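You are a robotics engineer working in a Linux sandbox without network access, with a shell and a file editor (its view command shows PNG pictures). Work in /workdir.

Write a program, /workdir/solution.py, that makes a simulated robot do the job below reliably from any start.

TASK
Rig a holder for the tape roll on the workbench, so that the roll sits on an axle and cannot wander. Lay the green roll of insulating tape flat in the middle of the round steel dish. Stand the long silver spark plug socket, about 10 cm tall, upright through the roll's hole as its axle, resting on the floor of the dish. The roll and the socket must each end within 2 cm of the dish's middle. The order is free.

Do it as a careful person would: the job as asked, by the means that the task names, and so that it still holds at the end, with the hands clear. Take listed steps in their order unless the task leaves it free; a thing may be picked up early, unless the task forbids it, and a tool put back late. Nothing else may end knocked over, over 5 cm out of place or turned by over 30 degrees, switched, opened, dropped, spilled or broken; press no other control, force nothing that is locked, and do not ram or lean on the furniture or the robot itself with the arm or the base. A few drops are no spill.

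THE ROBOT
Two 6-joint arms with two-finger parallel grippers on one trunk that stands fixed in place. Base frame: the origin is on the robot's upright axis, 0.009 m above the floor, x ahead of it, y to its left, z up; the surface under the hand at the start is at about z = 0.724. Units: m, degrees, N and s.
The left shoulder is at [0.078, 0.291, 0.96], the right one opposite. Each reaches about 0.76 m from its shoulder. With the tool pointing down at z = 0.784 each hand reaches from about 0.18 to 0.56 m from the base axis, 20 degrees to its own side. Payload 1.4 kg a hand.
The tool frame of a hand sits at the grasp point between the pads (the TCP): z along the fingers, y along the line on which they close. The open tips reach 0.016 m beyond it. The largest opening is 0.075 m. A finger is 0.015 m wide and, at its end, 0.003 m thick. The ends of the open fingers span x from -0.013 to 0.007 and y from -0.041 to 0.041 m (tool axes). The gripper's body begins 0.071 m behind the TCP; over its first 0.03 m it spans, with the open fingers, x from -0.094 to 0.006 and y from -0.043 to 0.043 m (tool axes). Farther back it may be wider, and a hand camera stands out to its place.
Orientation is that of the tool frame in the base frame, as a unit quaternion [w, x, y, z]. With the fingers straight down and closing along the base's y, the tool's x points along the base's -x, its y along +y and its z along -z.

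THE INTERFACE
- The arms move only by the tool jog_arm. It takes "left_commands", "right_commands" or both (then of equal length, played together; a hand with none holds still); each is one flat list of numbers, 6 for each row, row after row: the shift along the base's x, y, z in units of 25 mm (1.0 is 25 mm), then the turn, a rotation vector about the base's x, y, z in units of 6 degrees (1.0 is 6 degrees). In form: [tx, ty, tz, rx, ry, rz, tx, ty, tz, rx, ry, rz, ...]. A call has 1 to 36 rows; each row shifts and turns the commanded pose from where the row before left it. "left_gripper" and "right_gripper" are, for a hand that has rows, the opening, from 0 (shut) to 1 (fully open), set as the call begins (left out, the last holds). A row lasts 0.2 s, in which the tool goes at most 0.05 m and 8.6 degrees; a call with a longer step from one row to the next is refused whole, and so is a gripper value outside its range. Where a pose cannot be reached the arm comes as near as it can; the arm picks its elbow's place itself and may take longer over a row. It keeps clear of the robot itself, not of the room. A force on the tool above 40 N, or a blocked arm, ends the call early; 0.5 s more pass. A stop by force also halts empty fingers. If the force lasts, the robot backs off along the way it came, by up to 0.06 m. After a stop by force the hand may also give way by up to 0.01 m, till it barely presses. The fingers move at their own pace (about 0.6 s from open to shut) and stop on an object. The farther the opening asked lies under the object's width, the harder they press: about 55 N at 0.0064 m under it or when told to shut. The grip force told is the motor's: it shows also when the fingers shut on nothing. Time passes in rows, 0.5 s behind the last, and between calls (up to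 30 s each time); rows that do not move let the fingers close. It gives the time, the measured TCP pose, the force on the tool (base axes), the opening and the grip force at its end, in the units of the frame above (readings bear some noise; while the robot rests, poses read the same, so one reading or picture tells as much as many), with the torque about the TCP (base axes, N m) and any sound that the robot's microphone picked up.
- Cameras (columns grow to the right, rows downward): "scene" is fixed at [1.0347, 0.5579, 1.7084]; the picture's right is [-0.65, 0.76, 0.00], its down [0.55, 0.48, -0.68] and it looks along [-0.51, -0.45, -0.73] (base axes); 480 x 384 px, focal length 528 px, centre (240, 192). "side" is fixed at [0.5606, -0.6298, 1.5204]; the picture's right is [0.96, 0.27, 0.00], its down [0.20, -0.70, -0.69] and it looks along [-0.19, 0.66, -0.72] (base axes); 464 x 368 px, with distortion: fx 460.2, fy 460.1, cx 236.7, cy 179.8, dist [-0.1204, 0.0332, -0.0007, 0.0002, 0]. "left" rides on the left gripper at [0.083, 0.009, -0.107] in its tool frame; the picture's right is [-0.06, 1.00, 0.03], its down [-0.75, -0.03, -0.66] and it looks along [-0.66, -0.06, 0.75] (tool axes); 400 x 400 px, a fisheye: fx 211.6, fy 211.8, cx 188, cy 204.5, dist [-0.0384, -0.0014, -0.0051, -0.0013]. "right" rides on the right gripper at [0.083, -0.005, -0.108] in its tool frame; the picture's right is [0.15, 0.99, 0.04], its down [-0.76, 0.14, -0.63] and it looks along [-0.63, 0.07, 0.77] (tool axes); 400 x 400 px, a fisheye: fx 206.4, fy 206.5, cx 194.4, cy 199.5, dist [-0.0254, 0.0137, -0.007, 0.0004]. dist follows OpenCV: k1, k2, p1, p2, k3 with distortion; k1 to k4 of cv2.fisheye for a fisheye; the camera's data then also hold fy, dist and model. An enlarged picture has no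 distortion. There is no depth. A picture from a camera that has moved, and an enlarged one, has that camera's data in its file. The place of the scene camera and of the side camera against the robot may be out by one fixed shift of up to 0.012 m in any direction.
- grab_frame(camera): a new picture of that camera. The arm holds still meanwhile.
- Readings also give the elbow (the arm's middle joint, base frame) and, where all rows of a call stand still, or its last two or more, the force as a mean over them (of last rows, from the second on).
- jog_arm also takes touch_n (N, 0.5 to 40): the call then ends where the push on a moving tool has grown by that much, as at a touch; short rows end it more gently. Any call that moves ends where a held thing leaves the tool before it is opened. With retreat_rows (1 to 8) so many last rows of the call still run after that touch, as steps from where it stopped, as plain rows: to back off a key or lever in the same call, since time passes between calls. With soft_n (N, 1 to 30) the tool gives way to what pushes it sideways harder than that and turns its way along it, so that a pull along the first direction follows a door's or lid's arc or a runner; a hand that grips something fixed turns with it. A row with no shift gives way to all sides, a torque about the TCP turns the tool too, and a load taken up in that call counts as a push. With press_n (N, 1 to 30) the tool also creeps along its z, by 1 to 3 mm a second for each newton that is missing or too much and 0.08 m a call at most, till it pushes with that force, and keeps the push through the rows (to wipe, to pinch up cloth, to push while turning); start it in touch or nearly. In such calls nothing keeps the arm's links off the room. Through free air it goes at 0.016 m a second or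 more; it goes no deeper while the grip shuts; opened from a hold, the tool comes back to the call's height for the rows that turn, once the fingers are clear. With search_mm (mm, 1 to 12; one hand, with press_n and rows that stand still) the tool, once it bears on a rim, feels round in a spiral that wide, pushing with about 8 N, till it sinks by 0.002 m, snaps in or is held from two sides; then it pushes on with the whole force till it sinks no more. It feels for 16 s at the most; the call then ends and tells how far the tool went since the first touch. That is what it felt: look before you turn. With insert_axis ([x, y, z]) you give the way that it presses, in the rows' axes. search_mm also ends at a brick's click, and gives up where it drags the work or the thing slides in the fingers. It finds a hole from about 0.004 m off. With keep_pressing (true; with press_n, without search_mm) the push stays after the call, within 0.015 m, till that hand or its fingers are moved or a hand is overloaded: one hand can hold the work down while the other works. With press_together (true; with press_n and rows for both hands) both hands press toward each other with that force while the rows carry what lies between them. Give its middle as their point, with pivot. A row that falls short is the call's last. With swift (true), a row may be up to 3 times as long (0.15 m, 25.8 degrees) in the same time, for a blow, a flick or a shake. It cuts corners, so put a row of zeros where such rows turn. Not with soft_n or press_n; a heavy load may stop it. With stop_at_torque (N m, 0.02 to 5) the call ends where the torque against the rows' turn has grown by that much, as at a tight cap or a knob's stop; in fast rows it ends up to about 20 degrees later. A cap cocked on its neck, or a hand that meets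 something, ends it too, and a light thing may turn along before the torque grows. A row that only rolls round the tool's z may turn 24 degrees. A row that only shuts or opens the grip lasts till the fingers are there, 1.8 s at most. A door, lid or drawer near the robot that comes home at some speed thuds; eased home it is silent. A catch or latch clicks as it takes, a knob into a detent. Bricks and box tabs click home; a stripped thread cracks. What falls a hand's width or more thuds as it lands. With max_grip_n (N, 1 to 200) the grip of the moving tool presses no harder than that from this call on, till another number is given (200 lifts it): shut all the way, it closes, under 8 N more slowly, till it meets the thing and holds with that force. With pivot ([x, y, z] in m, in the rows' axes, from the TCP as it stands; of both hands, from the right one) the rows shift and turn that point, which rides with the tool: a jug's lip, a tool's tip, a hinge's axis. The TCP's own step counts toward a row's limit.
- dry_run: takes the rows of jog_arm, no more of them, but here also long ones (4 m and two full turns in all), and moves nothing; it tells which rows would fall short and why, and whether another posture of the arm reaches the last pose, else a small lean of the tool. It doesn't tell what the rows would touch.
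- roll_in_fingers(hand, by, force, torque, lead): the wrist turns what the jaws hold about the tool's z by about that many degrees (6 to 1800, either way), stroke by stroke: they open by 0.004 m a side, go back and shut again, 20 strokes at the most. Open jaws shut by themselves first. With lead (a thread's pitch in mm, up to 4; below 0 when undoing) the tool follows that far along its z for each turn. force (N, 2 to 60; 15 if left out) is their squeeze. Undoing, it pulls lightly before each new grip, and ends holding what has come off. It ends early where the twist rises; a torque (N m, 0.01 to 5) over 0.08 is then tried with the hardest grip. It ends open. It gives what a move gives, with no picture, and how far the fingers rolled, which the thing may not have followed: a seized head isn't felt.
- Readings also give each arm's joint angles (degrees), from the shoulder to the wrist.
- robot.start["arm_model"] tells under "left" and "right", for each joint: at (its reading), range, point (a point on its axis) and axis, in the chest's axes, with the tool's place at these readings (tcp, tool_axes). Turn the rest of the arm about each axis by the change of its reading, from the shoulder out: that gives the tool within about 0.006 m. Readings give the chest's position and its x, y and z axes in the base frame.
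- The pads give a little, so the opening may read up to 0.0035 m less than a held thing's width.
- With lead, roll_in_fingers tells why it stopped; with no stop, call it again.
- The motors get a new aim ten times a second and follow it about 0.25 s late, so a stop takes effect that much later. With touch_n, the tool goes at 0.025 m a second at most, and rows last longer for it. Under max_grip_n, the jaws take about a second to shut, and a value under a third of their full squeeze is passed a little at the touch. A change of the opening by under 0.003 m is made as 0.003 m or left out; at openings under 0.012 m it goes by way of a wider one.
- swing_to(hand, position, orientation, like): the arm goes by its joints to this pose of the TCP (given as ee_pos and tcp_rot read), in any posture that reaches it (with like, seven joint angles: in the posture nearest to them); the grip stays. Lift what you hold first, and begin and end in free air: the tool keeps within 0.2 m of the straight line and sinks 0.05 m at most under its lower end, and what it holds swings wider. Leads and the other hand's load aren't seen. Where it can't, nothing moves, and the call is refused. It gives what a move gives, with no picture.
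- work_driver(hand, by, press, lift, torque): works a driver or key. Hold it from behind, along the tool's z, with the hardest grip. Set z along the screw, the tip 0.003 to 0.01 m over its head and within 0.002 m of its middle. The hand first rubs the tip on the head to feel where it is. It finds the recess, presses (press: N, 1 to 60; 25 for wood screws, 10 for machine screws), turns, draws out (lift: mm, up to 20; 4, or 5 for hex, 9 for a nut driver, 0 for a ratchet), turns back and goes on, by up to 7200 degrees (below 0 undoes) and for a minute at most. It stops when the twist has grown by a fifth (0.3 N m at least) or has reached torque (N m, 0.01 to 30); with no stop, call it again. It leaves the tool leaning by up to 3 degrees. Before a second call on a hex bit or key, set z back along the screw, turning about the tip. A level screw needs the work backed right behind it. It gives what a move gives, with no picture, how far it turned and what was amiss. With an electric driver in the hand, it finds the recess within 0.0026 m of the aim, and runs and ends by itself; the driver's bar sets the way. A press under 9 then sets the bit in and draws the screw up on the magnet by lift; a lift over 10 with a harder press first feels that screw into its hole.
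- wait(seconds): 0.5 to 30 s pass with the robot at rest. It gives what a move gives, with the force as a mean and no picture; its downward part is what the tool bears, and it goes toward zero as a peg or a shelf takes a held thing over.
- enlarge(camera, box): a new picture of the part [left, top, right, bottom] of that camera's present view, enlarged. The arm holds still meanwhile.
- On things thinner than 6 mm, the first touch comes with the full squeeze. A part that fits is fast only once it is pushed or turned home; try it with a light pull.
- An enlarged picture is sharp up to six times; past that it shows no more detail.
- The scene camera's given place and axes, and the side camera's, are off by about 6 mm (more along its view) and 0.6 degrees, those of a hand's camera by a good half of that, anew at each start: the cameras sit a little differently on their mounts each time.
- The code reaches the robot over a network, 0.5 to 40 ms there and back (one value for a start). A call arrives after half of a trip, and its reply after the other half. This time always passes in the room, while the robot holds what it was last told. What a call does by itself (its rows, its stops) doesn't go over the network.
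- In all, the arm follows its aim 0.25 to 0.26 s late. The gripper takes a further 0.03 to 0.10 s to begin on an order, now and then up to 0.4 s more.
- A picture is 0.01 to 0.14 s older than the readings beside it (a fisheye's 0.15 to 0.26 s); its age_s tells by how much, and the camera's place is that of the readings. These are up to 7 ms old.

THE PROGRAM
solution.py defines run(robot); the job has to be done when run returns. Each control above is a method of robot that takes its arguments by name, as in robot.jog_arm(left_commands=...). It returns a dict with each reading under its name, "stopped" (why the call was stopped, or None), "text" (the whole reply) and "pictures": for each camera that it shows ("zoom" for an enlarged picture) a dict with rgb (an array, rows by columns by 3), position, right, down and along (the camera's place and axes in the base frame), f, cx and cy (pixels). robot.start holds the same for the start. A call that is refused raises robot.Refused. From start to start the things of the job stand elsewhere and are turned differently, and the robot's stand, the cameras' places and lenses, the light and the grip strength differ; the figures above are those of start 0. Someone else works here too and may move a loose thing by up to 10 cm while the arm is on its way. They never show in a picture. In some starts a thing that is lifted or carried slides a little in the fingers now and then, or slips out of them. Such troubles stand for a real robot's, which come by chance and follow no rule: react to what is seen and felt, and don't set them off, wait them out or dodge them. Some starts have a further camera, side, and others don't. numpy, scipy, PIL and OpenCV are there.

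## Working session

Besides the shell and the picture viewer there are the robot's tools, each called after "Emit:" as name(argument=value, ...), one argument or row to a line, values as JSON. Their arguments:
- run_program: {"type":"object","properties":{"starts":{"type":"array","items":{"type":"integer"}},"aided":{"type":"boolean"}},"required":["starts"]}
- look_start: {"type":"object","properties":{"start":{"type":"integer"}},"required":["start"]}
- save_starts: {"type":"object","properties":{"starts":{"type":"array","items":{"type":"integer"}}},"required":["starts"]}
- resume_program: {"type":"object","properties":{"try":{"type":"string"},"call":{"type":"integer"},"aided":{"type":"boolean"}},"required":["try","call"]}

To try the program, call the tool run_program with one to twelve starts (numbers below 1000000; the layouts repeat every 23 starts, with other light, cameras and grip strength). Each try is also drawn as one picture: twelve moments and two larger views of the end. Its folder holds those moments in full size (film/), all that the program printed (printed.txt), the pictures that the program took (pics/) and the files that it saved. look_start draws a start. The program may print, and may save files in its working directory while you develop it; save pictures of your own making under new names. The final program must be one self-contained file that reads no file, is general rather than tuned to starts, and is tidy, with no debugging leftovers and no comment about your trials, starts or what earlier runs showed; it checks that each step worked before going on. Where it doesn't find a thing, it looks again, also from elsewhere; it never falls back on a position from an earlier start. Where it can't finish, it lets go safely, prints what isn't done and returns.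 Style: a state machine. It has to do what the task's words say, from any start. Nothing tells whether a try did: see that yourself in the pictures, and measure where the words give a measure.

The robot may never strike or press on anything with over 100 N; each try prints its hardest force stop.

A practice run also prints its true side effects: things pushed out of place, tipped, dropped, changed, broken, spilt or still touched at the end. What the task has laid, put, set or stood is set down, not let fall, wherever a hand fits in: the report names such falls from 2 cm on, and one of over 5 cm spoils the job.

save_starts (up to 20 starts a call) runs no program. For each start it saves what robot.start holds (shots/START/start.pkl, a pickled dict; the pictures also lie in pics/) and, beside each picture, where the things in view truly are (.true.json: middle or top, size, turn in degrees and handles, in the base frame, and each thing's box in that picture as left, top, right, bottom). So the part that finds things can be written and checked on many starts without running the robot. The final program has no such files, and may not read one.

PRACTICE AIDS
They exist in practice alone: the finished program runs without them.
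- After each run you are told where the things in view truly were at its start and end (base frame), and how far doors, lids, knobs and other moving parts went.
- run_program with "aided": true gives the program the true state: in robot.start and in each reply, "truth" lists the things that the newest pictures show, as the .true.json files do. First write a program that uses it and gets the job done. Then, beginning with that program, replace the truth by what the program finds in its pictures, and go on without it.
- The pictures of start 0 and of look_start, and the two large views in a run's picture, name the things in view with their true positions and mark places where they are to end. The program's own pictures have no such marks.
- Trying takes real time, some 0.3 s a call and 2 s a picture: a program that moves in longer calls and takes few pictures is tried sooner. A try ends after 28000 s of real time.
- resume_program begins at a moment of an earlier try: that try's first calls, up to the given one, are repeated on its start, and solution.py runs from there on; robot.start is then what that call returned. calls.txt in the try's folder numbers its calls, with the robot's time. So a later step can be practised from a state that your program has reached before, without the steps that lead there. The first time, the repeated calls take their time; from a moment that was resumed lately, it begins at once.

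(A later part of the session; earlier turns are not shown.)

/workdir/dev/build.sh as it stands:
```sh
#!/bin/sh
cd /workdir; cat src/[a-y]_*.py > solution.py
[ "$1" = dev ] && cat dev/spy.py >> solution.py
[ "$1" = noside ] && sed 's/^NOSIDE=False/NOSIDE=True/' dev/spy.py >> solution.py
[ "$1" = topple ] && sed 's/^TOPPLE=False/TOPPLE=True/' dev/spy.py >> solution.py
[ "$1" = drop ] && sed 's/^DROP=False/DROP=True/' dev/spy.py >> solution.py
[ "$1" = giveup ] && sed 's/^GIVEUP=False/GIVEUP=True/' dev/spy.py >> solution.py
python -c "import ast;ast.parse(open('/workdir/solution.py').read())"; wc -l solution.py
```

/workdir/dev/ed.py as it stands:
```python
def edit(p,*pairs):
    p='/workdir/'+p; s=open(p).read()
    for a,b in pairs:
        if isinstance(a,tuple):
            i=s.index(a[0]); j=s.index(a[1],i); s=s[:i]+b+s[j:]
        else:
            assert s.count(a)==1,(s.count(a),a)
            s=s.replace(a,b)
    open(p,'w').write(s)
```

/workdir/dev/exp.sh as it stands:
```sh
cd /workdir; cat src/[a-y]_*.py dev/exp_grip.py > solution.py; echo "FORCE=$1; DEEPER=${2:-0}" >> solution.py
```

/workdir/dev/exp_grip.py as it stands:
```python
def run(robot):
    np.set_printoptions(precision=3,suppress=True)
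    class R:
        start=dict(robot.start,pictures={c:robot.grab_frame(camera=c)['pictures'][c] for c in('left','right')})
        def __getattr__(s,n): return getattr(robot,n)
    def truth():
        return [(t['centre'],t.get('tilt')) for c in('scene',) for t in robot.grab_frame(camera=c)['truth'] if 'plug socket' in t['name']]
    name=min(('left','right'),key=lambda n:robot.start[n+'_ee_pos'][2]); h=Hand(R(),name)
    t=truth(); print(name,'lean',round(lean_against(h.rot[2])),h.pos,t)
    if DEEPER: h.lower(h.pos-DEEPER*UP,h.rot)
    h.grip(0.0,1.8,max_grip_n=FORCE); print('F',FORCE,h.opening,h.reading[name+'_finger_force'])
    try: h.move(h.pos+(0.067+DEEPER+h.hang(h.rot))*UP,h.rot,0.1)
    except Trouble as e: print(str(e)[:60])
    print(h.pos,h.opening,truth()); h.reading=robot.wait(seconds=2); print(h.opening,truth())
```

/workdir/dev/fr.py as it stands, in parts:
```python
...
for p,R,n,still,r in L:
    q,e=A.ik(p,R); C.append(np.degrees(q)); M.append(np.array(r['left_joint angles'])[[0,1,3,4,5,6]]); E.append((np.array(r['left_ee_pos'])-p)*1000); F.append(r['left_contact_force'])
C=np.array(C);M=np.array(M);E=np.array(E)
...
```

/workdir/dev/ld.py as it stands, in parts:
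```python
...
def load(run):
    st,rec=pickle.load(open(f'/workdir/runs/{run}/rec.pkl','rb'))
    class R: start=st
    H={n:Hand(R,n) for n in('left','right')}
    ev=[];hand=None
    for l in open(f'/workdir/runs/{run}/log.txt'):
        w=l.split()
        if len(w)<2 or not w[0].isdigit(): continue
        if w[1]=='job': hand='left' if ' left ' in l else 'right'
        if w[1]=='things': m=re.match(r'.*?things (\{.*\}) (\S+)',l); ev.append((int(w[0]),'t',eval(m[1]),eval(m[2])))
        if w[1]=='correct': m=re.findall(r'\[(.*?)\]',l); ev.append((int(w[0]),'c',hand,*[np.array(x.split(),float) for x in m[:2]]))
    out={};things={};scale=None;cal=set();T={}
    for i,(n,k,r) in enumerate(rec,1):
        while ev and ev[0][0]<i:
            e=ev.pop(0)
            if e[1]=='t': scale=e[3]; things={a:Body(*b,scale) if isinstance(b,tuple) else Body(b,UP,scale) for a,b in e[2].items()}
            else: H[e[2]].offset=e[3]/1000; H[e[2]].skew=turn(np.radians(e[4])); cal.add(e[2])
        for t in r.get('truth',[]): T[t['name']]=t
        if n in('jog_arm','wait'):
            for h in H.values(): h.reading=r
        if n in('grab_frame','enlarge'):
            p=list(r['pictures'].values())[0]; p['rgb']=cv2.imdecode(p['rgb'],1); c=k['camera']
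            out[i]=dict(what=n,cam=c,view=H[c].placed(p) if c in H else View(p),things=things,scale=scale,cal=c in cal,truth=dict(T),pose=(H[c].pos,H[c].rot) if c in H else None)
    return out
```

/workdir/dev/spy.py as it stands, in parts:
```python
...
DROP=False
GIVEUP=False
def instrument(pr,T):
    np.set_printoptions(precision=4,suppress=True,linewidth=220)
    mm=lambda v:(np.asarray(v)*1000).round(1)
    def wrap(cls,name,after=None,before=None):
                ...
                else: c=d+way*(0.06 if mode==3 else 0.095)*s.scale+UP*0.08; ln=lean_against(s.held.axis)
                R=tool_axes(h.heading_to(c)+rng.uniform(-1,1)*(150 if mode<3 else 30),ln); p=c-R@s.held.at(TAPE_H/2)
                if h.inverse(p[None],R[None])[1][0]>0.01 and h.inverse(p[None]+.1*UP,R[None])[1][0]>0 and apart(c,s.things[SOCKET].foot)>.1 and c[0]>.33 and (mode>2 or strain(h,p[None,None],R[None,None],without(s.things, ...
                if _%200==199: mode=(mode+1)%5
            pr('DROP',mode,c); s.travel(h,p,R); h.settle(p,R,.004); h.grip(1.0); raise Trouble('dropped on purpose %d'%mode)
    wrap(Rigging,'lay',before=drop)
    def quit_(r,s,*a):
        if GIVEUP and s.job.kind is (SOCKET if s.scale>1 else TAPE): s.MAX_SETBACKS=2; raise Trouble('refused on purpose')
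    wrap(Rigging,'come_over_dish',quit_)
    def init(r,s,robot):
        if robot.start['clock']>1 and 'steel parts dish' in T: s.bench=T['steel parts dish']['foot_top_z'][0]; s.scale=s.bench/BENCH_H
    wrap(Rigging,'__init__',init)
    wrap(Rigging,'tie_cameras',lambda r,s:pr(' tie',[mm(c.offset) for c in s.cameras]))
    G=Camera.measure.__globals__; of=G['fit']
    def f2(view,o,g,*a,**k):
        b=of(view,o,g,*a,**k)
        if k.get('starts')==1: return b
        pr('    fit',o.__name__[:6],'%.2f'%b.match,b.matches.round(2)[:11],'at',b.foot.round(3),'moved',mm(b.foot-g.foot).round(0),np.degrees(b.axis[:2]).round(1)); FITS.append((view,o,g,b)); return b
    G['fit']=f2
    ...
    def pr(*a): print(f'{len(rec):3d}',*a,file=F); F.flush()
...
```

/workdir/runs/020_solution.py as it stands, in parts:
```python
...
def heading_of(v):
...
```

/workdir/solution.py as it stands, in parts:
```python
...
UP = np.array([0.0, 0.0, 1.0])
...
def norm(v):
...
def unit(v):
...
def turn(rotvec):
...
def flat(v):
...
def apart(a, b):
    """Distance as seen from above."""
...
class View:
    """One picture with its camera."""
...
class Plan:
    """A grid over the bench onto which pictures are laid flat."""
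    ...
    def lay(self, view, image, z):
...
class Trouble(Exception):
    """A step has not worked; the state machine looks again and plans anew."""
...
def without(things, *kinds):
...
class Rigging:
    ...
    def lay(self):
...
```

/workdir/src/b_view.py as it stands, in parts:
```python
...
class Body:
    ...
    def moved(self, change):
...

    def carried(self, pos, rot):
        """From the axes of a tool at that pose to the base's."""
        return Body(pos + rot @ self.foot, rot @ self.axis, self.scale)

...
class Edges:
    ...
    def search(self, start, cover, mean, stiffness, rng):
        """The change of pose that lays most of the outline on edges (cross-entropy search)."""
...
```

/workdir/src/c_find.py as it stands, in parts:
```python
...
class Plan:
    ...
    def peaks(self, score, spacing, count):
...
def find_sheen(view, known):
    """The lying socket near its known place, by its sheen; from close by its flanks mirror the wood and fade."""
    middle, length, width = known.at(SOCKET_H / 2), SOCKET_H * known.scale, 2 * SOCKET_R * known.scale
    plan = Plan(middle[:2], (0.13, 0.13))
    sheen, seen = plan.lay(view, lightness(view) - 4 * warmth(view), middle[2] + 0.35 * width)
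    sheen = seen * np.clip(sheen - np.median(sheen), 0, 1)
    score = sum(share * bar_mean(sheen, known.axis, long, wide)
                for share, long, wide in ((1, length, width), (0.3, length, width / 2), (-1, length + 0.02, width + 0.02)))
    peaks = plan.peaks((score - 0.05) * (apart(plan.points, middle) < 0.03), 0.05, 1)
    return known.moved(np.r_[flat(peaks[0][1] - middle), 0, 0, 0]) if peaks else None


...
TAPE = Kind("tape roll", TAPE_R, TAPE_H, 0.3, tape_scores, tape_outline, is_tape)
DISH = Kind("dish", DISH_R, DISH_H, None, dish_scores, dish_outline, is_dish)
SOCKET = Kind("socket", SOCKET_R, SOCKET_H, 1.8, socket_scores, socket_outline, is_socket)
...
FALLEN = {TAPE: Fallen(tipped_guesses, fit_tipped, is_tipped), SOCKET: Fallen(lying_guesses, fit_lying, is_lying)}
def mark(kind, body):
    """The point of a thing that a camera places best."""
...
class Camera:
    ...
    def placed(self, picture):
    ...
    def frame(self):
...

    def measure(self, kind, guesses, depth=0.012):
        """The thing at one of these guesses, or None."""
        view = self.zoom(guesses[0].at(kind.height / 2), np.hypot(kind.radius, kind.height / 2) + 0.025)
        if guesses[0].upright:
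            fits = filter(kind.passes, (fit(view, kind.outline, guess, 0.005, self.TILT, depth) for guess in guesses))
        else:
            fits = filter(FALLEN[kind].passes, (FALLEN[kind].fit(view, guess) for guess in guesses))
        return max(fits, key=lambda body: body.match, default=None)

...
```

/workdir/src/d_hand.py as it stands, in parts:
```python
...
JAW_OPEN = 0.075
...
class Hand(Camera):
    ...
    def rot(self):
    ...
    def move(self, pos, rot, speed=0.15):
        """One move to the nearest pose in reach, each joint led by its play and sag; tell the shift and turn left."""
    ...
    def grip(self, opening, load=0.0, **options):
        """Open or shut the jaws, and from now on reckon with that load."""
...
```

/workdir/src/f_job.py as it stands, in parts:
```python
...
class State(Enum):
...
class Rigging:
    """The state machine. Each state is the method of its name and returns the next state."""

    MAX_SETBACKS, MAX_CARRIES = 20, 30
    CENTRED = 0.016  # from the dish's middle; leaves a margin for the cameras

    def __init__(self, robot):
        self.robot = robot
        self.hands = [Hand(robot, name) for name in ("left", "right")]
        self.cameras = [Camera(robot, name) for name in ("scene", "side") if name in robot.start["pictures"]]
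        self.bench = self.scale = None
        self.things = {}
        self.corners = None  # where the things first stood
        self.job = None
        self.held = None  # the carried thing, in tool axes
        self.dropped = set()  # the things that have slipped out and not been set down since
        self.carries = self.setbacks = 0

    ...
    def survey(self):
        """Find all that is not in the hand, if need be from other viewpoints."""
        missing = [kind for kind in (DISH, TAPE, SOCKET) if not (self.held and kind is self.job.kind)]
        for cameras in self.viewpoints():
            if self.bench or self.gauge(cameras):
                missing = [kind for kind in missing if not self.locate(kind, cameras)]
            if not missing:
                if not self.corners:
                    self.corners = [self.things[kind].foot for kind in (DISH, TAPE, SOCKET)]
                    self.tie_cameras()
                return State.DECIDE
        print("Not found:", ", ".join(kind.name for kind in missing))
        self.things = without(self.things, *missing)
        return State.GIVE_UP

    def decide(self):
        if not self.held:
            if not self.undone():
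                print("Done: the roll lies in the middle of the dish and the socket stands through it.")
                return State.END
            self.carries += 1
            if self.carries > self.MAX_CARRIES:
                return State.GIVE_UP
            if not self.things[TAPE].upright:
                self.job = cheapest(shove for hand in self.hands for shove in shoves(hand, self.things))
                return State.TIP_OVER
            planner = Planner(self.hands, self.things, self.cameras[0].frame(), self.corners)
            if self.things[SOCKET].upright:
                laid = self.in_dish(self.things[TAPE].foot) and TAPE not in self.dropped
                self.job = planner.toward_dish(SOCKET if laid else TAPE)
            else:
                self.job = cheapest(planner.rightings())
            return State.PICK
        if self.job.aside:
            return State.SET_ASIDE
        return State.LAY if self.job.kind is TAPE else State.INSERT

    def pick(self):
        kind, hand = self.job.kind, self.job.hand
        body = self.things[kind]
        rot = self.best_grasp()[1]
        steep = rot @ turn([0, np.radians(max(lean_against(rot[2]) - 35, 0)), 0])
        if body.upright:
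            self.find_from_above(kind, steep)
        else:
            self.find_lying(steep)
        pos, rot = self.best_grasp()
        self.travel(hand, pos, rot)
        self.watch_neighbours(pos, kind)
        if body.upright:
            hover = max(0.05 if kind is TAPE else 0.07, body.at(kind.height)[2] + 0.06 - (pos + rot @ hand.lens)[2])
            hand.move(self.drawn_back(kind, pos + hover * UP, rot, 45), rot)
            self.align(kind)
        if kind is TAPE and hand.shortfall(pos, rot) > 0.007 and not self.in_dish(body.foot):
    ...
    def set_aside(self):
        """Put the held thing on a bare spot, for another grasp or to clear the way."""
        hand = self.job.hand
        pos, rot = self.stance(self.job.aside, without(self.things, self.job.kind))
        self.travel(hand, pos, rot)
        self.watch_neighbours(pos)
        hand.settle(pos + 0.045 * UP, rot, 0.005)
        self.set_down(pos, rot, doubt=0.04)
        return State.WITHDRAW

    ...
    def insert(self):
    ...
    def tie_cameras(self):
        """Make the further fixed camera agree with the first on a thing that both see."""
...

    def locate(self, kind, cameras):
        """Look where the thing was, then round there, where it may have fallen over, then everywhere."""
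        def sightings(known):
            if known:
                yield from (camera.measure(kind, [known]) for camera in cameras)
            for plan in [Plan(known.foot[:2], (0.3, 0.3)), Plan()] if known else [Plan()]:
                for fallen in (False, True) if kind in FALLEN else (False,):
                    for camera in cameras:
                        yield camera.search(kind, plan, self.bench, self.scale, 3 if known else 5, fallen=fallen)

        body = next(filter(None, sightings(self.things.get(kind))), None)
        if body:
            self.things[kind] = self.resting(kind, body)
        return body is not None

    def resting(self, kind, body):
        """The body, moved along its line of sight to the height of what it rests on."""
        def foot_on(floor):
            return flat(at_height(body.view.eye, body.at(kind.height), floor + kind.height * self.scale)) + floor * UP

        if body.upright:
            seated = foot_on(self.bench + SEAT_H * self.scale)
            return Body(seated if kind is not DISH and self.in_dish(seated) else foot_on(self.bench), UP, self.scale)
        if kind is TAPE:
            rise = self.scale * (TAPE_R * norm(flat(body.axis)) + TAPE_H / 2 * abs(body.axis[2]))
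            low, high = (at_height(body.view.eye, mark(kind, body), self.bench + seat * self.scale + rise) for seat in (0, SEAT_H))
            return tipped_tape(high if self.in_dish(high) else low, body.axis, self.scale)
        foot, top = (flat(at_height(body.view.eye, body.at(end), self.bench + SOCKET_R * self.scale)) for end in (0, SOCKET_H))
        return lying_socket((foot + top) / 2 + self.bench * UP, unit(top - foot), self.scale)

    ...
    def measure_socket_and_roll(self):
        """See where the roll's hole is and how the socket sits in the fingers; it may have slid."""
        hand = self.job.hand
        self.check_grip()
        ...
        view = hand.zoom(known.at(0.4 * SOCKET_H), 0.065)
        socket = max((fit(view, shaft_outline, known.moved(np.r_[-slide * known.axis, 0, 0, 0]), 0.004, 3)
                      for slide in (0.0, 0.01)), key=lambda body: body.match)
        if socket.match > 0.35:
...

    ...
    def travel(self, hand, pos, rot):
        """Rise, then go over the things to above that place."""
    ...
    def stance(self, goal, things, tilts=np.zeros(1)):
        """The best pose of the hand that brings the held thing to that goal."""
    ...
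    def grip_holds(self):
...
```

Emit:
resume_program(
  try="038_start540640",
  call=99,
  aided=true,
)

```text
start 540640: the program ran to its end; ended at 88 s after 10 calls; force stops 0; side effects: socket tipped; socket on the floor; socket was dropped, not set down; picture: runs/045_start540640/film.png
truly, at the start (base frame, m): insulating tape middle [0.378, -0.043, 0.743], turned 126.0 degrees; steel parts dish middle [0.665, 0.316, 0.754], turned 61.0 degrees; spark plug socket middle [0.475, 0.215, 0.78], turned -84.0 degrees; ratchet middle [0.306, -0.31, 0.75], turned -97.0 degrees; extension bar middle [0.392, -0.378, 0.743], turned -117.0 degrees; new spark plug middle [0.28, -0.544, 0.746], turned 10.0 degrees; funnel middle [0.434, -0.526, 0.796], turned -95.0 degrees; spark plug carton middle [0.278, -0.536, 0.743], turned -80.0 degrees; socket middle [0.459, -0.28, 0.747], turned -123.0 degrees; wire brush middle [0.172, -0.539, 0.753], turned -124.0 degrees; new air filter middle [0.228, -0.608, 0.743], turned -134.0 degrees; spare jack stand release lever middle [0.318, -0.701, 0.904], turned to -0.0 degrees (shut 0.0, open 48.0); lid middle [0.502, -0.638, 0.943], turned -136.0 degrees; motor oil bottle middle [0.502, -0.638, 0.842], turned -136.0 degrees; spare jack stand post middle [0.336, -0.736, 0.929], slid to -0.0 (shut 0.0, open 0.128); spare jack stand middle [0.337, -0.737, 0.853], turned -120.0 degrees
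truly, at the end (base frame, m): insulating tape middle [0.668, 0.313, 0.757], turned -174.0 degrees; steel parts dish middle [0.665, 0.316, 0.754], turned 61.0 degrees; spark plug socket middle [-0.176, 1.034, 0.007], turned 68.0 degrees; spare jack stand release lever middle [0.318, -0.701, 0.904], turned to -0.0 degrees (shut 0.0, open 48.0); new spark plug middle [0.28, -0.544, 0.746], turned 10.0 degrees; spark plug carton middle [0.278, -0.536, 0.743], turned -80.0 degrees; spare jack stand post middle [0.336, -0.736, 0.929], slid to -0.0 (shut 0.0, open 0.128); wire brush middle [0.172, -0.539, 0.753], turned -124.0 degrees; funnel middle [0.434, -0.526, 0.796], turned -95.0 degrees; new air filter middle [0.228, -0.608, 0.743], turned -134.0 degrees; ratchet middle [0.306, -0.31, 0.75], turned -97.0 degrees; lid middle [0.502, -0.638, 0.943], turned -136.0 degrees; spare jack stand middle [0.337, -0.737, 0.853], turned -120.0 degrees; extension bar middle [0.392, -0.378, 0.743], turned -117.0 degrees; motor oil bottle middle [0.502, -0.638, 0.842], turned -136.0 degrees; socket middle [0.459, -0.28, 0.747], turned -123.0 degrees
truly, parts that move: spare jack stand release lever turns from 0 (shut) to 48 (open) degrees: -0 at the start, -0 to -0 on the way, -0 at the end; spare jack stand post slides from 0 (shut) to 128 (open) mm: -0 at the start, -0 to -0 on the way, -0 at the end
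left lean 42 [0.477 0.218 0.793] [([0.475, 0.215, 0.78], 0)]
F 200 0.026 52.0
stopped in row 5 (left hand): the held thing left the tool; 
[0.483 0.217 0.877] 0.0 [([-0.193, 0.916, 0.013], 92)]
0.0 [([-0.176, 1.034, 0.007], 90)]
```

```bash
cd /workdir && python - <<'E'
import sys; sys.path.insert(0,'dev')
from ed import edit
edit('dev/exp_grip.py',("    try: h.move(","    h.grip((h.opening-0.002)/JAW_OPEN,1.8,max_grip_n=200); print('then',h.opening,h.reading[name+'_finger_force'],'heading',heading_of(h.rot[:,2]).round())\n    try: h.move("))
E
sh dev/exp.sh 15 0
```

```text
(no output)
```

Emit:
resume_program(
  try="038_start540640",
  call=99,
  aided=true,
)

```text
start 540640: the program ran to its end; ended at 91 s after 9 calls; force stops 0; side effects: socket is still touched; picture: runs/046_start540640/film.png
truly, at the start (base frame, m): insulating tape middle [0.378, -0.043, 0.743], turned 126.0 degrees; steel parts dish middle [0.665, 0.316, 0.754], turned 61.0 degrees; spark plug socket middle [0.475, 0.215, 0.78], turned -84.0 degrees; ratchet middle [0.306, -0.31, 0.75], turned -97.0 degrees; extension bar middle [0.392, -0.378, 0.743], turned -117.0 degrees; new spark plug middle [0.28, -0.544, 0.746], turned 10.0 degrees; funnel middle [0.434, -0.526, 0.796], turned -95.0 degrees; spark plug carton middle [0.278, -0.536, 0.743], turned -80.0 degrees; socket middle [0.459, -0.28, 0.747], turned -123.0 degrees; wire brush middle [0.172, -0.539, 0.753], turned -124.0 degrees; new air filter middle [0.228, -0.608, 0.743], turned -134.0 degrees; spare jack stand release lever middle [0.318, -0.701, 0.904], turned to -0.0 degrees (shut 0.0, open 48.0); lid middle [0.502, -0.638, 0.943], turned -136.0 degrees; motor oil bottle middle [0.502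, -0.638, 0.842], turned -136.0 degrees; spare jack stand post middle [0.336, -0.736, 0.929], slid to -0.0 (shut 0.0, open 0.128); spare jack stand middle [0.337, -0.737, 0.853], turned -120.0 degrees
truly, at the end (base frame, m): insulating tape middle [0.668, 0.313, 0.757], turned -174.0 degrees; steel parts dish middle [0.665, 0.316, 0.754], turned 61.0 degrees; spark plug socket middle [0.472, 0.216, 0.856], turned -84.0 degrees; spare jack stand release lever middle [0.318, -0.701, 0.904], turned to -0.0 degrees (shut 0.0, open 48.0); new spark plug middle [0.28, -0.544, 0.746], turned 10.0 degrees; spark plug carton middle [0.278, -0.536, 0.743], turned -80.0 degrees; spare jack stand post middle [0.336, -0.736, 0.929], slid to -0.0 (shut 0.0, open 0.128); wire brush middle [0.172, -0.539, 0.753], turned -124.0 degrees; funnel middle [0.434, -0.526, 0.796], turned -95.0 degrees; new air filter middle [0.228, -0.608, 0.743], turned -134.0 degrees; ratchet middle [0.306, -0.31, 0.75], turned -97.0 degrees; lid middle [0.502, -0.638, 0.943], turned -136.0 degrees; spare jack stand middle [0.337, -0.737, 0.853], turned -120.0 degrees; extension bar middle [0.392, -0.378, 0.743], turned -117.0 degrees; motor oil bottle middle [0.502, -0.638, 0.842], turned -136.0 degrees; socket middle [0.459, -0.28, 0.747], turned -123.0 degrees
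truly, parts that move: spare jack stand release lever turns from 0 (shut) to 48 (open) degrees: -0 at the start, -0 to -0 on the way, -0 at the end; spare jack stand post slides from 0 (shut) to 128 (open) mm: -0 at the start, -0 to -0 on the way, -0 at the end
left lean 42 [0.477 0.218 0.793] [([0.475, 0.215, 0.78], 0)]
F 15 0.0265 12.3
then 0.0265 12.2 heading -12.0
[0.473 0.219 0.87 ] 0.0265 [([0.472, 0.216, 0.856], 0)]
0.0265 [([0.472, 0.216, 0.856], 0)]
```

Emit:
resume_program(
  try="034_start7",
  call=70,
  aided=true,
)

```text
start 7: the program ran to its end; ended at 74 s after 9 calls; force stops 0; side effects: socket is still touched; picture: runs/047_start7/film.png
truly, at the start (base frame, m): insulating tape middle [0.426, -0.753, 0.794], turned 139.0 degrees; steel parts dish middle [0.634, -0.35, 0.806], turned 138.0 degrees; spark plug socket middle [0.335, -0.578, 0.834], turned 117.0 degrees
truly, at the end (base frame, m): insulating tape middle [0.639, -0.349, 0.808], turned -175.0 degrees; steel parts dish middle [0.634, -0.35, 0.806], turned 138.0 degrees; spark plug socket middle [0.331, -0.574, 0.909], turned 120.0 degrees; plastic tub middle [0.483, -0.878, 0.829], turned -121.0 degrees; socket middle [0.305, -0.957, 0.798], turned -100.0 degrees
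right lean 42 [ 0.333 -0.575  0.862] [([0.335, -0.578, 0.834], 0)]
F 15 0.0289 10.5
then 0.0289 16.3 heading -49.0
[ 0.331 -0.572  0.937] 0.0286 [([0.331, -0.574, 0.909], 1)]
0.0286 [([0.331, -0.574, 0.909], 1)]
```

Emit:
resume_program(
  try="038_start78393",
  call=80,
  aided=true,
)

```text
start 78393: the program ran to its end; ended at 81 s after 9 calls; force stops 0; side effects: socket is still touched; picture: runs/048_start78393/film.png
truly, at the start (base frame, m): insulating tape middle [0.391, -0.116, 0.788], turned 135.0 degrees; steel parts dish middle [0.686, 0.07, 0.8], turned 177.0 degrees; spark plug socket middle [0.475, 0.048, 0.828], turned -102.0 degrees; socket middle [0.397, -0.469, 0.793], turned -176.0 degrees; ratchet middle [0.314, -0.452, 0.794], turned -92.0 degrees
truly, at the end (base frame, m): insulating tape middle [0.692, 0.073, 0.802], turned 177.0 degrees; steel parts dish middle [0.686, 0.07, 0.8], turned 177.0 degrees; spark plug socket middle [0.471, 0.052, 0.926], turned -91.0 degrees; ratchet middle [0.314, -0.452, 0.794], turned -92.0 degrees; socket middle [0.397, -0.469, 0.793], turned -176.0 degrees; extension bar middle [0.222, -0.599, 0.788], turned 176.0 degrees; new spark plug middle [0.151, -0.677, 0.791], turned -84.0 degrees; spark plug carton middle [0.159, -0.676, 0.787], turned -174.0 degrees; funnel middle [0.253, -0.784, 0.84], turned -97.0 degrees; lid middle [0.372, -0.857, 1.0], turned -147.0 degrees; wire brush middle [0.048, -0.69, 0.798], turned -135.0 degrees; motor oil bottle middle [0.372, -0.857, 0.893], turned -147.0 degrees; new air filter middle [0.093, -0.773, 0.788], turned -145.0 degrees; spare jack stand release lever middle [0.168, -0.887, 0.958], turned to -0.0 degrees (shut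 0.0, open 48.0)
truly, parts that move: spare jack stand release lever turns from 0 (shut) to 48 (open) degrees: -0 at the start, -0 to -0 on the way, -0 at the end
left lean 60 [0.467 0.044 0.871] [([0.475, 0.048, 0.828], 0)]
F 15 0.0256 13.4
then 0.0256 13.3 heading -33.0
[0.466 0.046 0.971] 0.0256 [([0.471, 0.052, 0.926], 1)]
0.0256 [([0.471, 0.052, 0.926], 1)]
```

```bash
cd /workdir && cp dev/final_v2.py solution.py && cat > dev/n1.py <<'E'
from ld import *
import glob,json
def change(a,b,point):
    plan=Plan(point[:2],(0.025,0.025))
    ratio,seen=plan.lay(a,cv2.GaussianBlur(np.log((b.rgb+12)/(a.rgb+12)),(0,0),1),point[2])
    return ratio.std() if seen.all() else np.nan
pos=[];neg=[]
for f in sorted(glob.glob('/workdir/runs/0[23]*/rec.pkl')):
    st,rec=pickle.load(open(f,'rb')); T={t['name']:t for t in st.get('truth',[])}; T0={}; done=set()
    if st['clock']>1: continue
    last=None
    for i,(n,k,r) in enumerate(rec):
        for t in r.get('truth',[]): T[t['name']]=t
        for a,t in T.items(): T0.setdefault(a,t)
        if n in('jog_arm','wait'): last=r
        if n=='grab_frame' and k['camera'] in('scene','side') and last and min(last['left_ee_pos'][2],last['right_ee_pos'][2])>T['steel parts dish']['centre'][2]+.2:
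            p=dict(r['pictures'][k['camera']]); p['rgb']=cv2.imdecode(p['rgb'],1); a,b=View(st['pictures'][k['camera']]),View(p)
            for t in r.get('truth',[]):
                c=np.array(t['centre']); key=(k['camera'],t['name'],tuple(c.round(2)))
                if key in done: continue
                done.add(key)
                if t['name']=='spark plug socket' and t['tilt']<10: c=c+.05*UP
                v=change(a,b,c)
                if np.isnan(v): continue
                if norm(np.array(t['centre'])-T0[t['name']]['centre'])>.04: pos.append((round(float(v),3),t['name'][-6:],t['tilt'],k['camera'],f.split('/')[-2],i+1))
                elif t['name'] not in('spark plug socket','insulating tape','steel parts dish'): neg.append((round(float(v),3),t['name'],k['camera'],f.split('/')[-2],i+1))
print(len(pos),np.percentile([p[0] for p in pos],[0,2,5,10,25,50]));print(sorted(pos)[:8])
ly=[p[0] for p in pos if p[1]=='socket' and p[2]>60]; print('lying',len(ly),sorted(ly)[:10])
print(len(neg),np.percentile([p[0] for p in neg],[25,50,60,70,80,90,95]))
E
cd dev && python n1.py
```

```text
175 [0.006  0.2349 0.2591 0.2888 0.357  0.44  ]
[(0.006, 'g tape', 0, 'scene', '023_start26', 40), (0.011, 'g tape', 0, 'side', '023_start26', 44), (0.141, 'g tape', 0, 'scene', '021_start22', 86), (0.233, 'g tape', 90, 'scene', '022_start27', 73), (0.237, 'socket', 90, 'scene', '023_start27', 149), (0.238, 'g tape', 90, 'scene', '022_start27', 93), (0.239, 'socket', 90, 'scene', '030_start32', 88), (0.248, 'socket', 90, 'scene', '029_start32', 89)]
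lying 48 [0.237, 0.239, 0.248, 0.257, 0.264, 0.27, 0.284, 0.286, 0.295, 0.305]
116 [0.0168 0.0225 0.029  0.0375 0.066  0.2965 0.355 ]
```

```bash
cd /workdir && grep "== SURVEY" runs/023_start26/log.txt | head -3 | cut -c1-80; python - <<'E'
import sys; sys.path.insert(0,'dev')
from ed import edit
edit('src/c_find.py',('''    def measure(self, kind, guesses, depth=0.012):
''','''    def sees_change(self, point):
        """Whether the place looks different, to a fixed camera, from how it did at first."""
        first = self.placed(self.first_picture)
        ratio = cv2.GaussianBlur(np.log((self.frame().rgb + 12) / (first.rgb + 12)), (0, 0), 1)
        patch, seen = Plan(point[:2], (0.025, 0.025)).lay(first, ratio, point[2])
        return seen.any() and patch[seen].std() > 0.1

    def measure(self, kind, guesses, depth=0.012):
'''))
edit('src/f_job.py',
('''    CENTRED = 0.016  # from the dish's middle; leaves a margin for the cameras
''','''    CENTRED = 0.016  # from the dish's middle; leaves a margin for the cameras
    STRAY = {DISH: 0.2, SOCKET: 0.25, TAPE: 0.6}  # how far each thing may get from where it was last
'''),
('''        self.corners = None  # where the things first stood
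''','''        self.origins = {}  # where the things first stood
'''),
('''                missing = [kind for kind in missing if not self.locate(kind, cameras)]
            if not missing:
                if not self.corners:
                    self.corners = [self.things[kind].foot for kind in (DISH, TAPE, SOCKET)]
                    self.tie_cameras()
                return State.DECIDE
        print("Not found:", ", ".join(kind.name for kind in missing))
        self.things = without(self.things, *missing)
        return State.GIVE_UP
''','''                missing = [kind for kind in missing if not self.locate(kind, cameras, fallen_too=kind in self.things)]
            if not missing:
                break
        missing = [kind for kind in missing if not (self.bench and self.locate(kind, self.cameras))]
        if missing:
            print("Not found:", ", ".join(kind.name for kind in missing))
            self.things = without(self.things, *missing)
            return State.GIVE_UP
        if not self.origins:
            self.origins = {kind: self.things[kind].foot for kind in (DISH, TAPE, SOCKET)}
            self.tie_cameras()
        return State.DECIDE
'''),
('self.cameras[0].frame(), self.corners)','self.cameras[0].frame(), self.origins.values())'),
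('''            hand = self.job.hand
            if self.held and self.grip_holds():
                self.travel(hand, *self.stance(self.things[self.job.kind], {}))
            else:
                if self.held:
                    self.dropped.add(self.job.kind)
''','''            kind, hand = self.job.kind, self.job.hand
            if self.held and self.grip_holds():
                self.travel(hand, *self.stance(self.things[kind], {}))
            else:
                if self.held:
                    self.dropped.add(kind)
                    self.things[kind] = self.things[kind].shifted(flat(hand.pos - mark(kind, self.things[kind])))
'''),
(('    def locate(self, kind, cameras):','    def resting(self'),'''    def locate(self, kind, cameras, fallen_too=True):
        """Look where the thing was, then round there, also for it fallen over; at first, look everywhere."""
        def sightings(known):
            if known:
                yield from (camera.measure(kind, [known]) for camera in cameras)
            plan = Plan(known.foot[:2], [self.STRAY[kind]] * 2) if known else Plan()
            for fallen in (False, True) if fallen_too and kind in FALLEN else (False,):
                for camera in cameras:
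                    yield camera.search(kind, plan, self.bench, self.scale, 4 if known else 5, fallen=fallen)

        for sighting in filter(None, sightings(self.things.get(kind))):
            body = self.resting(kind, sighting)
            if self.can_be(kind, body):
                self.things[kind] = body
                return True
        return False

    def can_be(self, kind, body):
        """Tell the thing from others that look like it: those are too far off, or have been there all along."""
        if not self.origins:
            return True
        strayed = apart(mark(kind, body), mark(kind, self.things[kind]))
        if min(strayed, apart(body.foot, self.origins[kind])) < 0.03:
            return True
        edge = mark(kind, body) + kind.radius * unit(flat(body.foot - self.origins[kind])) * (kind is DISH)
        return strayed < self.STRAY[kind] and any(camera.sees_change(edge) for camera in self.cameras)

'''),
('known.moved(np.r_[-slide * known.axis, 0, 0, 0])','known.shifted(-slide * known.axis)'))
edit('src/c_find.py',('known.moved(np.r_[flat(peaks[0][1] - middle), 0, 0, 0])','known.shifted(flat(peaks[0][1] - middle))'))
edit('src/b_view.py',('''    def carried(self, pos, rot):
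''','''    def shifted(self, way):
        return self.moved(np.r_[way, 0, 0, 0])

    def carried(self, pos, rot):
'''))
E
sh dev/build.sh; grep -n "def can_be" -A16 solution.py | tail -8; grep -n "corners" solution.py
```

```text
  0 == SURVEY i[0.556, -0.096, 0.788]t0 s[0.613, 0.173, 0.8]t0 s[0.478, 0.038, 0
 36 == SURVEY i[0.203, 0.279, 0.001]t0 s[0.613, 0.173, 0.8]t0 s[0.478, 0.038, 0.
1465 solution.py
1277-
1278-    def resting(self, kind, body):
1279-        """The body, moved along its line of sight to the height of what it rests on."""
1280-        def foot_on(floor):
1281-            return flat(at_height(body.view.eye, body.at(kind.height), floor + kind.height * self.scale)) + floor * UP
1282-
1283-        if body.upright:
1284-            seated = foot_on(self.bench + SEAT_H * self.scale)
930:    def __init__(self, hands, things, view, corners):
932:        a, b, c = corners
```

```bash
cd /workdir && python - <<'E'
import sys; sys.path.insert(0,'dev')
from ed import edit
edit('src/f_job.py',('SOCKET: 0.25, TAPE','SOCKET: 0.3, TAPE'),('self.origins[kind])) < 0.03:','self.origins[kind])) < kind.radius + 0.015:'),
('''        edge = mark(kind, body) + kind.radius * unit(flat(body.foot - self.origins[kind])) * (kind is DISH)
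''',''),('camera.sees_change(edge)','camera.sees_change(mark(kind, body))'))
edit('dev/spy.py',("GIVEUP=False\n","GIVEUP=False\nLOSE=False\n"),("    wrap(Rigging,'come_over_dish',quit_)\n","""    wrap(Rigging,'come_over_dish',quit_)
    def lose(s):
        if LOSE:
            h=s.job.hand; p,R=h.pos,h.rot; h.move(p+turn(np.radians(133)*UP)@[.13,0,0],R); h.grip(1.0); h.move(p,R); raise Trouble('lost on purpose')
    wrap(Rigging,'insert',before=lose)
    wrap(Rigging,'can_be',lambda r,s,k,b:r or pr(' REJECT',k.name,b.foot.round(3),b.axis.round(2)))
"""))
edit('dev/build.sh',('python -c','''[ "$1" = lose ] && sed 's/^LOSE=False/LOSE=True/' dev/spy.py >> solution.py
python -c'''))
E
sh dev/build.sh lose
```

```text
1559 solution.py
```

Emit:
run_program(
  starts=[540640,78393],
  aided=true,
)

```text
start 540640: the program ran to its end; ended at 299 s after 401 calls; force stops 0; side effects: socket tipped; socket on the floor; socket was dropped, not set down; picture: runs/049_start540640/film.png
truly, at the start (base frame, m): insulating tape middle [0.378, -0.043, 0.743], turned 126.0 degrees; steel parts dish middle [0.665, 0.316, 0.754], turned 61.0 degrees; spark plug socket middle [0.475, 0.215, 0.78], turned -84.0 degrees; ratchet middle [0.306, -0.31, 0.75], turned -97.0 degrees; extension bar middle [0.392, -0.378, 0.743], turned -117.0 degrees; new spark plug middle [0.28, -0.544, 0.746], turned 10.0 degrees; funnel middle [0.434, -0.526, 0.796], turned -95.0 degrees; spark plug carton middle [0.278, -0.536, 0.743], turned -80.0 degrees; socket middle [0.459, -0.28, 0.747], turned -123.0 degrees; wire brush middle [0.172, -0.539, 0.753], turned -124.0 degrees; new air filter middle [0.228, -0.608, 0.743], turned -134.0 degrees; spare jack stand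 release lever middle [0.318, -0.701, 0.904], turned to -0.0 degrees (shut 0.0, open 48.0); lid middle [0.502, -0.638, 0.943], turned -136.0 degrees; motor oil bottle middle [0.502, -0.638, 0.842], turned -136.0 degrees; spare jack stand post middle [0.336, -0.736, 0.929], slid to -0.0 (shut 0.0, open 0.128); spare jack stand middle [0.337, -0.737, 0.853], turned -120.0 degrees
truly, at the end (base frame, m): insulating tape middle [0.665, 0.313, 0.757], turned 172.0 degrees; steel parts dish middle [0.665, 0.316, 0.754], turned 61.0 degrees; spark plug socket middle [0.403, 0.24, 0.007], turned 17.0 degrees; spare jack stand release lever middle [0.318, -0.701, 0.904], turned to -0.0 degrees (shut 0.0, open 48.0); new spark plug middle [0.28, -0.544, 0.746], turned 10.0 degrees; spark plug carton middle [0.278, -0.536, 0.743], turned -80.0 degrees; spare jack stand post middle [0.336, -0.736, 0.929], slid to -0.0 (shut 0.0, open 0.128); wire brush middle [0.172, -0.539, 0.753], turned -124.0 degrees; funnel middle [0.434, -0.526, 0.796], turned -95.0 degrees; new air filter middle [0.228, -0.608, 0.743], turned -134.0 degrees; ratchet middle [0.306, -0.31, 0.75], turned -97.0 degrees; lid middle [0.502, -0.638, 0.943], turned -136.0 degrees; spare jack stand middle [0.337, -0.737, 0.853], turned -120.0 degrees; extension bar middle [0.392, -0.378, 0.743], turned -117.0 degrees; motor oil bottle middle [0.502, -0.638, 0.842], turned -136.0 degrees; socket middle [0.459, -0.28, 0.747], turned -123.0 degrees
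truly, parts that move: spare jack stand release lever turns from 0 (shut) to 48 (open) degrees: -0 at the start, -0 to -0 on the way, -0 at the end; spare jack stand post slides from 0 (shut) to 128 (open) mm: -0 at the start, -0 to -0 on the way, -0 at the end
INSERT: lost on purpose
Not found: socket
Not done: the socket is not stood through it there

start 78393: the program ran to its end; ended at 359 s after 424 calls; force stops 0; side effects: socket tipped; socket on the floor; socket was dropped, not set down; picture: runs/049_start78393/film.png
truly, at the start (base frame, m): insulating tape middle [0.391, -0.116, 0.788], turned 135.0 degrees; steel parts dish middle [0.686, 0.07, 0.8], turned 177.0 degrees; spark plug socket middle [0.475, 0.048, 0.828], turned -102.0 degrees; socket middle [0.397, -0.469, 0.793], turned -176.0 degrees; ratchet middle [0.314, -0.452, 0.794], turned -92.0 degrees
truly, at the end (base frame, m): insulating tape middle [0.69, 0.072, 0.802], turned 171.0 degrees; steel parts dish middle [0.686, 0.07, 0.8], turned 177.0 degrees; ratchet middle [0.314, -0.452, 0.794], turned -92.0 degrees; socket middle [0.397, -0.469, 0.793], turned -176.0 degrees; extension bar middle [0.222, -0.599, 0.788], turned 176.0 degrees; new spark plug middle [0.151, -0.677, 0.791], turned -84.0 degrees; spark plug carton middle [0.159, -0.676, 0.787], turned -174.0 degrees; funnel middle [0.253, -0.784, 0.84], turned -97.0 degrees; wire brush middle [0.048, -0.69, 0.798], turned -135.0 degrees; motor oil bottle middle [0.372, -0.857, 0.893], turned -147.0 degrees; new air filter middle [0.093, -0.773, 0.788], turned -145.0 degrees; spare jack stand release lever middle [0.168, -0.887, 0.958], turned to -0.0 degrees (shut 0.0, open 48.0)
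truly, parts that move: spare jack stand release lever turns from 0 (shut) to 48 (open) degrees: -0 at the start, -0 to -0 on the way, -0 at the end; spare jack stand post slides from 0 (shut) to 136 (open) mm: -0 at the start, -0 to -0 on the way, -0 at the end
PICK: stopped in row 5 (left hand): the held thing left the tool; the commanded pose is now the measured one
INSERT: lost on purpose
Not found: socket
Not done: the socket is not stood through it there
```

```bash
cd /workdir && grep -h REJECT runs/049*/log.txt | head; sh dev/build.sh topple
```

```text
1559 solution.py
```

Emit:
run_program(
  starts=[53,79,58],
  aided=true,
)

```text
start 53: the program ran to its end; ended at 372 s after 327 calls; force stops 0; side effects: none; picture: runs/050_start53/film.png
truly, at the start (base frame, m): insulating tape middle [0.426, -0.753, 0.794], turned 139.0 degrees; steel parts dish middle [0.634, -0.351, 0.806], turned 138.0 degrees; spark plug socket middle [0.335, -0.578, 0.834], turned 117.0 degrees
truly, at the end (base frame, m): insulating tape middle [0.636, -0.348, 0.808], turned -176.0 degrees; steel parts dish middle [0.634, -0.351, 0.806], turned 138.0 degrees; spark plug socket middle [0.639, -0.349, 0.849], turned -66.0 degrees
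truly, parts that move: jack stand release lever turns from 0 (shut) to 48 (open) degrees: -0 at the start, -0 to -0 on the way, -0 at the end
PICK: toppled on purpose
PICK: stopped in row 6 (right hand): the held thing left the tool; the commanded pose is now the measured one
PICK: stopped in row 6 (right hand): the held thing left the tool; the commanded pose is now the measured one
PICK: stopped in row 7 (right hand): the held thing left the tool; the commanded pose is now the measured one
Done: the roll lies in the middle of the dish and the socket stands through it.

start 79: the program ran to its end; ended at 224 s after 237 calls; force stops 0; side effects: none; picture: runs/050_start79/film.png
truly, at the start (base frame, m): insulating tape middle [0.703, -0.047, 0.807], turned 46.0 degrees; steel parts dish middle [0.564, 0.153, 0.819], turned 9.0 degrees; spark plug socket middle [0.412, 0.109, 0.848], turned -66.0 degrees; ratchet middle [0.629, -0.376, 0.813], turned -37.0 degrees; socket middle [0.732, -0.272, 0.812], turned -140.0 degrees; extension bar middle [0.761, -0.409, 0.807], turned -108.0 degrees
truly, at the end (base frame, m): insulating tape middle [0.567, 0.157, 0.822], turned 57.0 degrees; steel parts dish middle [0.564, 0.153, 0.819], turned 9.0 degrees; spark plug socket middle [0.565, 0.154, 0.863], turned -104.0 degrees
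PICK: toppled on purpose
PICK: stopped in row 5 (left hand): the held thing left the tool; the commanded pose is now the measured one
Done: the roll lies in the middle of the dish and the socket stands through it.

start 58: the program ran to its end; ended at 786 s after 593 calls; force stops 0; side effects: socket tipped; picture: runs/050_start58/film.png
truly, at the start (base frame, m): insulating tape middle [0.544, 0.054, 0.828], turned 16.0 degrees; steel parts dish middle [0.485, 0.489, 0.841], turned -85.0 degrees; spark plug socket middle [0.536, 0.271, 0.87], turned 122.0 degrees; ratchet middle [0.592, -0.172, 0.836], turned -132.0 degrees; new spark plug middle [0.689, -0.423, 0.831], turned -1.0 degrees; spark plug carton middle [0.689, -0.414, 0.828], turned -91.0 degrees; wire brush middle [0.604, -0.52, 0.838], turned -91.0 degrees; extension bar middle [0.754, -0.242, 0.828], turned -77.0 degrees; socket middle [0.716, -0.12, 0.833], turned -50.0 degrees; new air filter middle [0.699, -0.549, 0.846], turned -101.0 degrees; plastic tub middle [0.802, 0.276, 0.864], turned -131.0 degrees; funnel middle [0.808, -0.425, 0.888], turned -136.0 degrees
truly, at the end (base frame, m): insulating tape middle [0.493, 0.49, 0.843], turned 70.0 degrees; steel parts dish middle [0.485, 0.489, 0.841], turned -85.0 degrees; spark plug socket middle [0.521, 0.139, 0.831], turned -41.0 degrees; wire brush middle [0.604, -0.52, 0.838], turned -91.0 degrees
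PICK: toppled on purpose
PICK: stopped in row 8 (left hand): the held thing left the tool; the commanded pose is now the measured one
PICK: the fingers did not get down round the socket
PICK: the fingers did not get down round the socket
PICK: the fingers did not get down round the socket
PICK: the fingers did not get down round the socket
PICK: the fingers did not get down round the socket
PICK: the fingers did not get down round the socket
PICK: the fingers did not get down round the socket
PICK: the fingers did not get down round the socket
PICK: the fingers did not get down round the socket
PICK: the fingers did not get down round the socket
PICK: the fingers did not get down round the socket
PICK: the fingers did not get down round the socket
PICK: the fingers did not get down round the socket
PICK: the fingers did not get down round the socket
PICK: the fingers did not get down round the socket
PICK: the fingers did not get down round the socket
PICK: the fingers did not get down round the socket
PICK: the fingers did not get down round the socket
Not done: the socket is not stood through it there
```

```bash
cd /workdir && sh dev/build.sh; grep -c REJECT runs/050*/log.txt; grep "lower gap\| job \|correct socket" runs/050_start58/log.txt | sed -n 7,28p | cut -c1-110; n=$(grep -n "did not get down" runs/050_start58/log.txt | head -1 | cut -d: -f1); sed -n "$((n-34)),${n}p" runs/050_start58/log.txt | grep -v "fit dish\|fit tape" | cut -c1-190 | tail -24
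```

```text
1464 solution.py
runs/050_start53/log.txt:0
runs/050_start58/log.txt:0
runs/050_start79/log.txt:0
 79   lower gap 0.7 i[0.493, 0.49, 0.843]t0 s[0.485, 0.489, 0.841]t0 s[0.536, 0.271, 0.87]t0
103  job 3.65 socket left (array([0.529, 0.167, 0.832]), array([0., 1., 0.]))
111   correct socket offset [-22.5  -5.8  -3.4] skew [ 2.3 -2.9 -1.4]
122   lower gap 10.5 i[0.493, 0.49, 0.843]t0 s[0.485, 0.489, 0.841]t0 s[0.53, 0.337, 0.831]t90
146  job 0.72 socket left (array([0.542, 0.137, 0.817]), array([0., 0., 1.]))
154   correct socket offset [-16.8  -1.5  -3.6] skew [ 2.2 -3.  -1.4]
164   lower gap 23.7 i[0.493, 0.49, 0.843]t0 s[0.485, 0.489, 0.841]t0 s[0.5, 0.261, 0.831]t90
170  job 0.92 socket left (array([0.542, 0.137, 0.817]), array([0., 0., 1.]))
178   correct socket offset [-17.2  -1.1  -3.7] skew [ 2.3 -2.9 -1.4]
188   lower gap 23.9 i[0.493, 0.49, 0.843]t0 s[0.485, 0.489, 0.841]t0 s[0.5, 0.261, 0.831]t90
194  job 1.12 socket left (array([0.542, 0.137, 0.817]), array([0., 0., 1.]))
202   correct socket offset [-16.8  -1.3  -3.4] skew [ 2.2 -3.  -1.4]
211   lower gap 23.9 i[0.493, 0.49, 0.843]t0 s[0.485, 0.489, 0.841]t0 s[0.5, 0.261, 0.831]t90
217  job 1.32 socket left (array([0.542, 0.137, 0.817]), array([0., 0., 1.]))
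225   correct socket offset [-10.5  -4.   -3.4] skew [ 1.9 -2.9 -1.1]
235   lower gap 23.5 i[0.493, 0.49, 0.843]t0 s[0.485, 0.489, 0.841]t0 s[0.5, 0.261, 0.831]t90
241  job 1.52 socket left (array([0.536, 0.164, 0.817]), array([0., 0., 1.]))
249   correct socket offset [-17.3  -1.   -3.7] skew [ 2.3 -2.9 -1.2]
259   lower gap 24.2 i[0.493, 0.49, 0.843]t0 s[0.485, 0.489, 0.841]t0 s[0.5, 0.261, 0.831]t90
265  job 1.72 socket left (array([0.542, 0.137, 0.817]), array([0., 0., 1.]))
273   correct socket offset [-17.2  -1.3  -3.5] skew [ 2.3 -2.9 -1.3]
282   lower gap 24.1 i[0.493, 0.49, 0.843]t0 s[0.485, 0.489, 0.841]t0 s[0.5, 0.261, 0.831]t90
144     fit lying_ 0.15 [0.1  0.12 0.19 0.25 0.39 0.12 0.4  0.02 0.02 0.  ] at [0.464 0.224 0.826] moved [-7.  9. -6.] [36.6 43.8]
144     fit lying_ 0.19 [0.14 0.13 0.07 0.22 0.04 0.58 0.44 0.21] at [0.537 0.313 0.832] moved [-7. 25. -0.] [-40. -41.]
145  things {'tape roll': array([0.5  , 0.491, 0.831]), 'dish': array([0.493, 0.491, 0.817]), 'socket': (array([0.519, 0.315, 0.832]), array([-0.23, -0.97,  0.  ]))} 1.0380323014858142
145 == DECIDE i[0.493, 0.49, 0.843]t0 s[0.485, 0.489, 0.841]t0 s[0.5, 0.261, 0.831]t90
146  job 0.72 socket left (array([0.542, 0.137, 0.817]), array([0., 0., 1.]))
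146 == PICK i[0.493, 0.49, 0.843]t0 s[0.485, 0.489, 0.841]t0 s[0.5, 0.261, 0.831]t90
147       mv l [0.493 0.491 0.981] lean 30 [-1.4  0.  -3.6] [0.  0.3 0. ] [-2.6, -1.7, -0.9] 0.0747
151   correct dish offset [-6.8 -6.5 -3.6] skew [ 2.2 -3.  -1.4]
152       mv l [0.507 0.264 0.98 ] lean 40 [0.7 1.6 1.5] [-0.3  0.8  0.2] [6.0, -2.9, 0.2] 0.0747
154     fit lying_ 0.48 [0.08 0.88 0.6  0.37] at [0.515 0.317 0.836] moved [-5.  2.  4.] [-12.5 -55.9]
154     fit lying_ 0.48 [0.88 0.08 0.37 0.61] at [0.492 0.216 0.833] moved [-3.  2.  1.] [12.5 55.9]
154     fit lying_ 0.48 [0.08 0.87 0.59 0.38] at [0.515 0.317 0.836] moved [ 5. -3.  4.] [-12.5 -55.9]
154     fit lying_ 0.48 [0.88 0.08 0.37 0.61] at [0.492 0.216 0.833] moved [ 7. -3.  1.] [12.5 55.9]
154   correct socket offset [-16.8  -1.5  -3.6] skew [ 2.2 -3.  -1.4]
155       mv l [0.502 0.244 0.98 ] lean 40 [-1.1 -0.4  0.5] [ 0.1  0.3 -0.1] [4.0, -1.8, -0.1] 0.0747
158       mv l [0.502 0.244 0.873] lean 40 [ 1.4 -2.6  0.4] [-0.3 -0.5 -0.1] [-2.1, 1.4, 1.6] 0.0747
159       mv l [0.502 0.244 0.873] lean 40 [-0.9  0.8 -0.9] [0.2 0.  0. ] [1.3, -0.4, 1.5] 0.0747
160       mv l [0.502 0.244 0.865] lean 40 [0.  0.1 0.3] [ 0.1 -0.2  0. ] [-0.5, -0.7, 1.7] 0.0747
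161       mv l [0.502 0.244 0.858] lean 40 [0.2 0.5 0.4] [ 0.  -0.4 -0. ] [-0.7, -0.9, 1.4] 0.0747
162       mv l [0.502 0.244 0.852] lean 40 [-0.2  0.4  0.2] [0.2 0.2 0. ] [-1.9, 0.3, 1.5] 0.0747
163       mv l [0.502 0.244 0.845] lean 40 [0.2 0.1 6.7] [ 0.2  0.1 -0. ] [2.0, -1.6, 3.9] 0.0747
164       mv l [0.502 0.244 0.845] lean 40 [ 1.4 -0.7  6. ] [-0.1  0.5 -0.7] [2.7, -4.1, 6.7] 0.0747
164   lower gap 23.7 i[0.493, 0.49, 0.843]t0 s[0.485, 0.489, 0.841]t0 s[0.5, 0.261, 0.831]t90
164 PRINT PICK: the fingers did not get down round the socket
```

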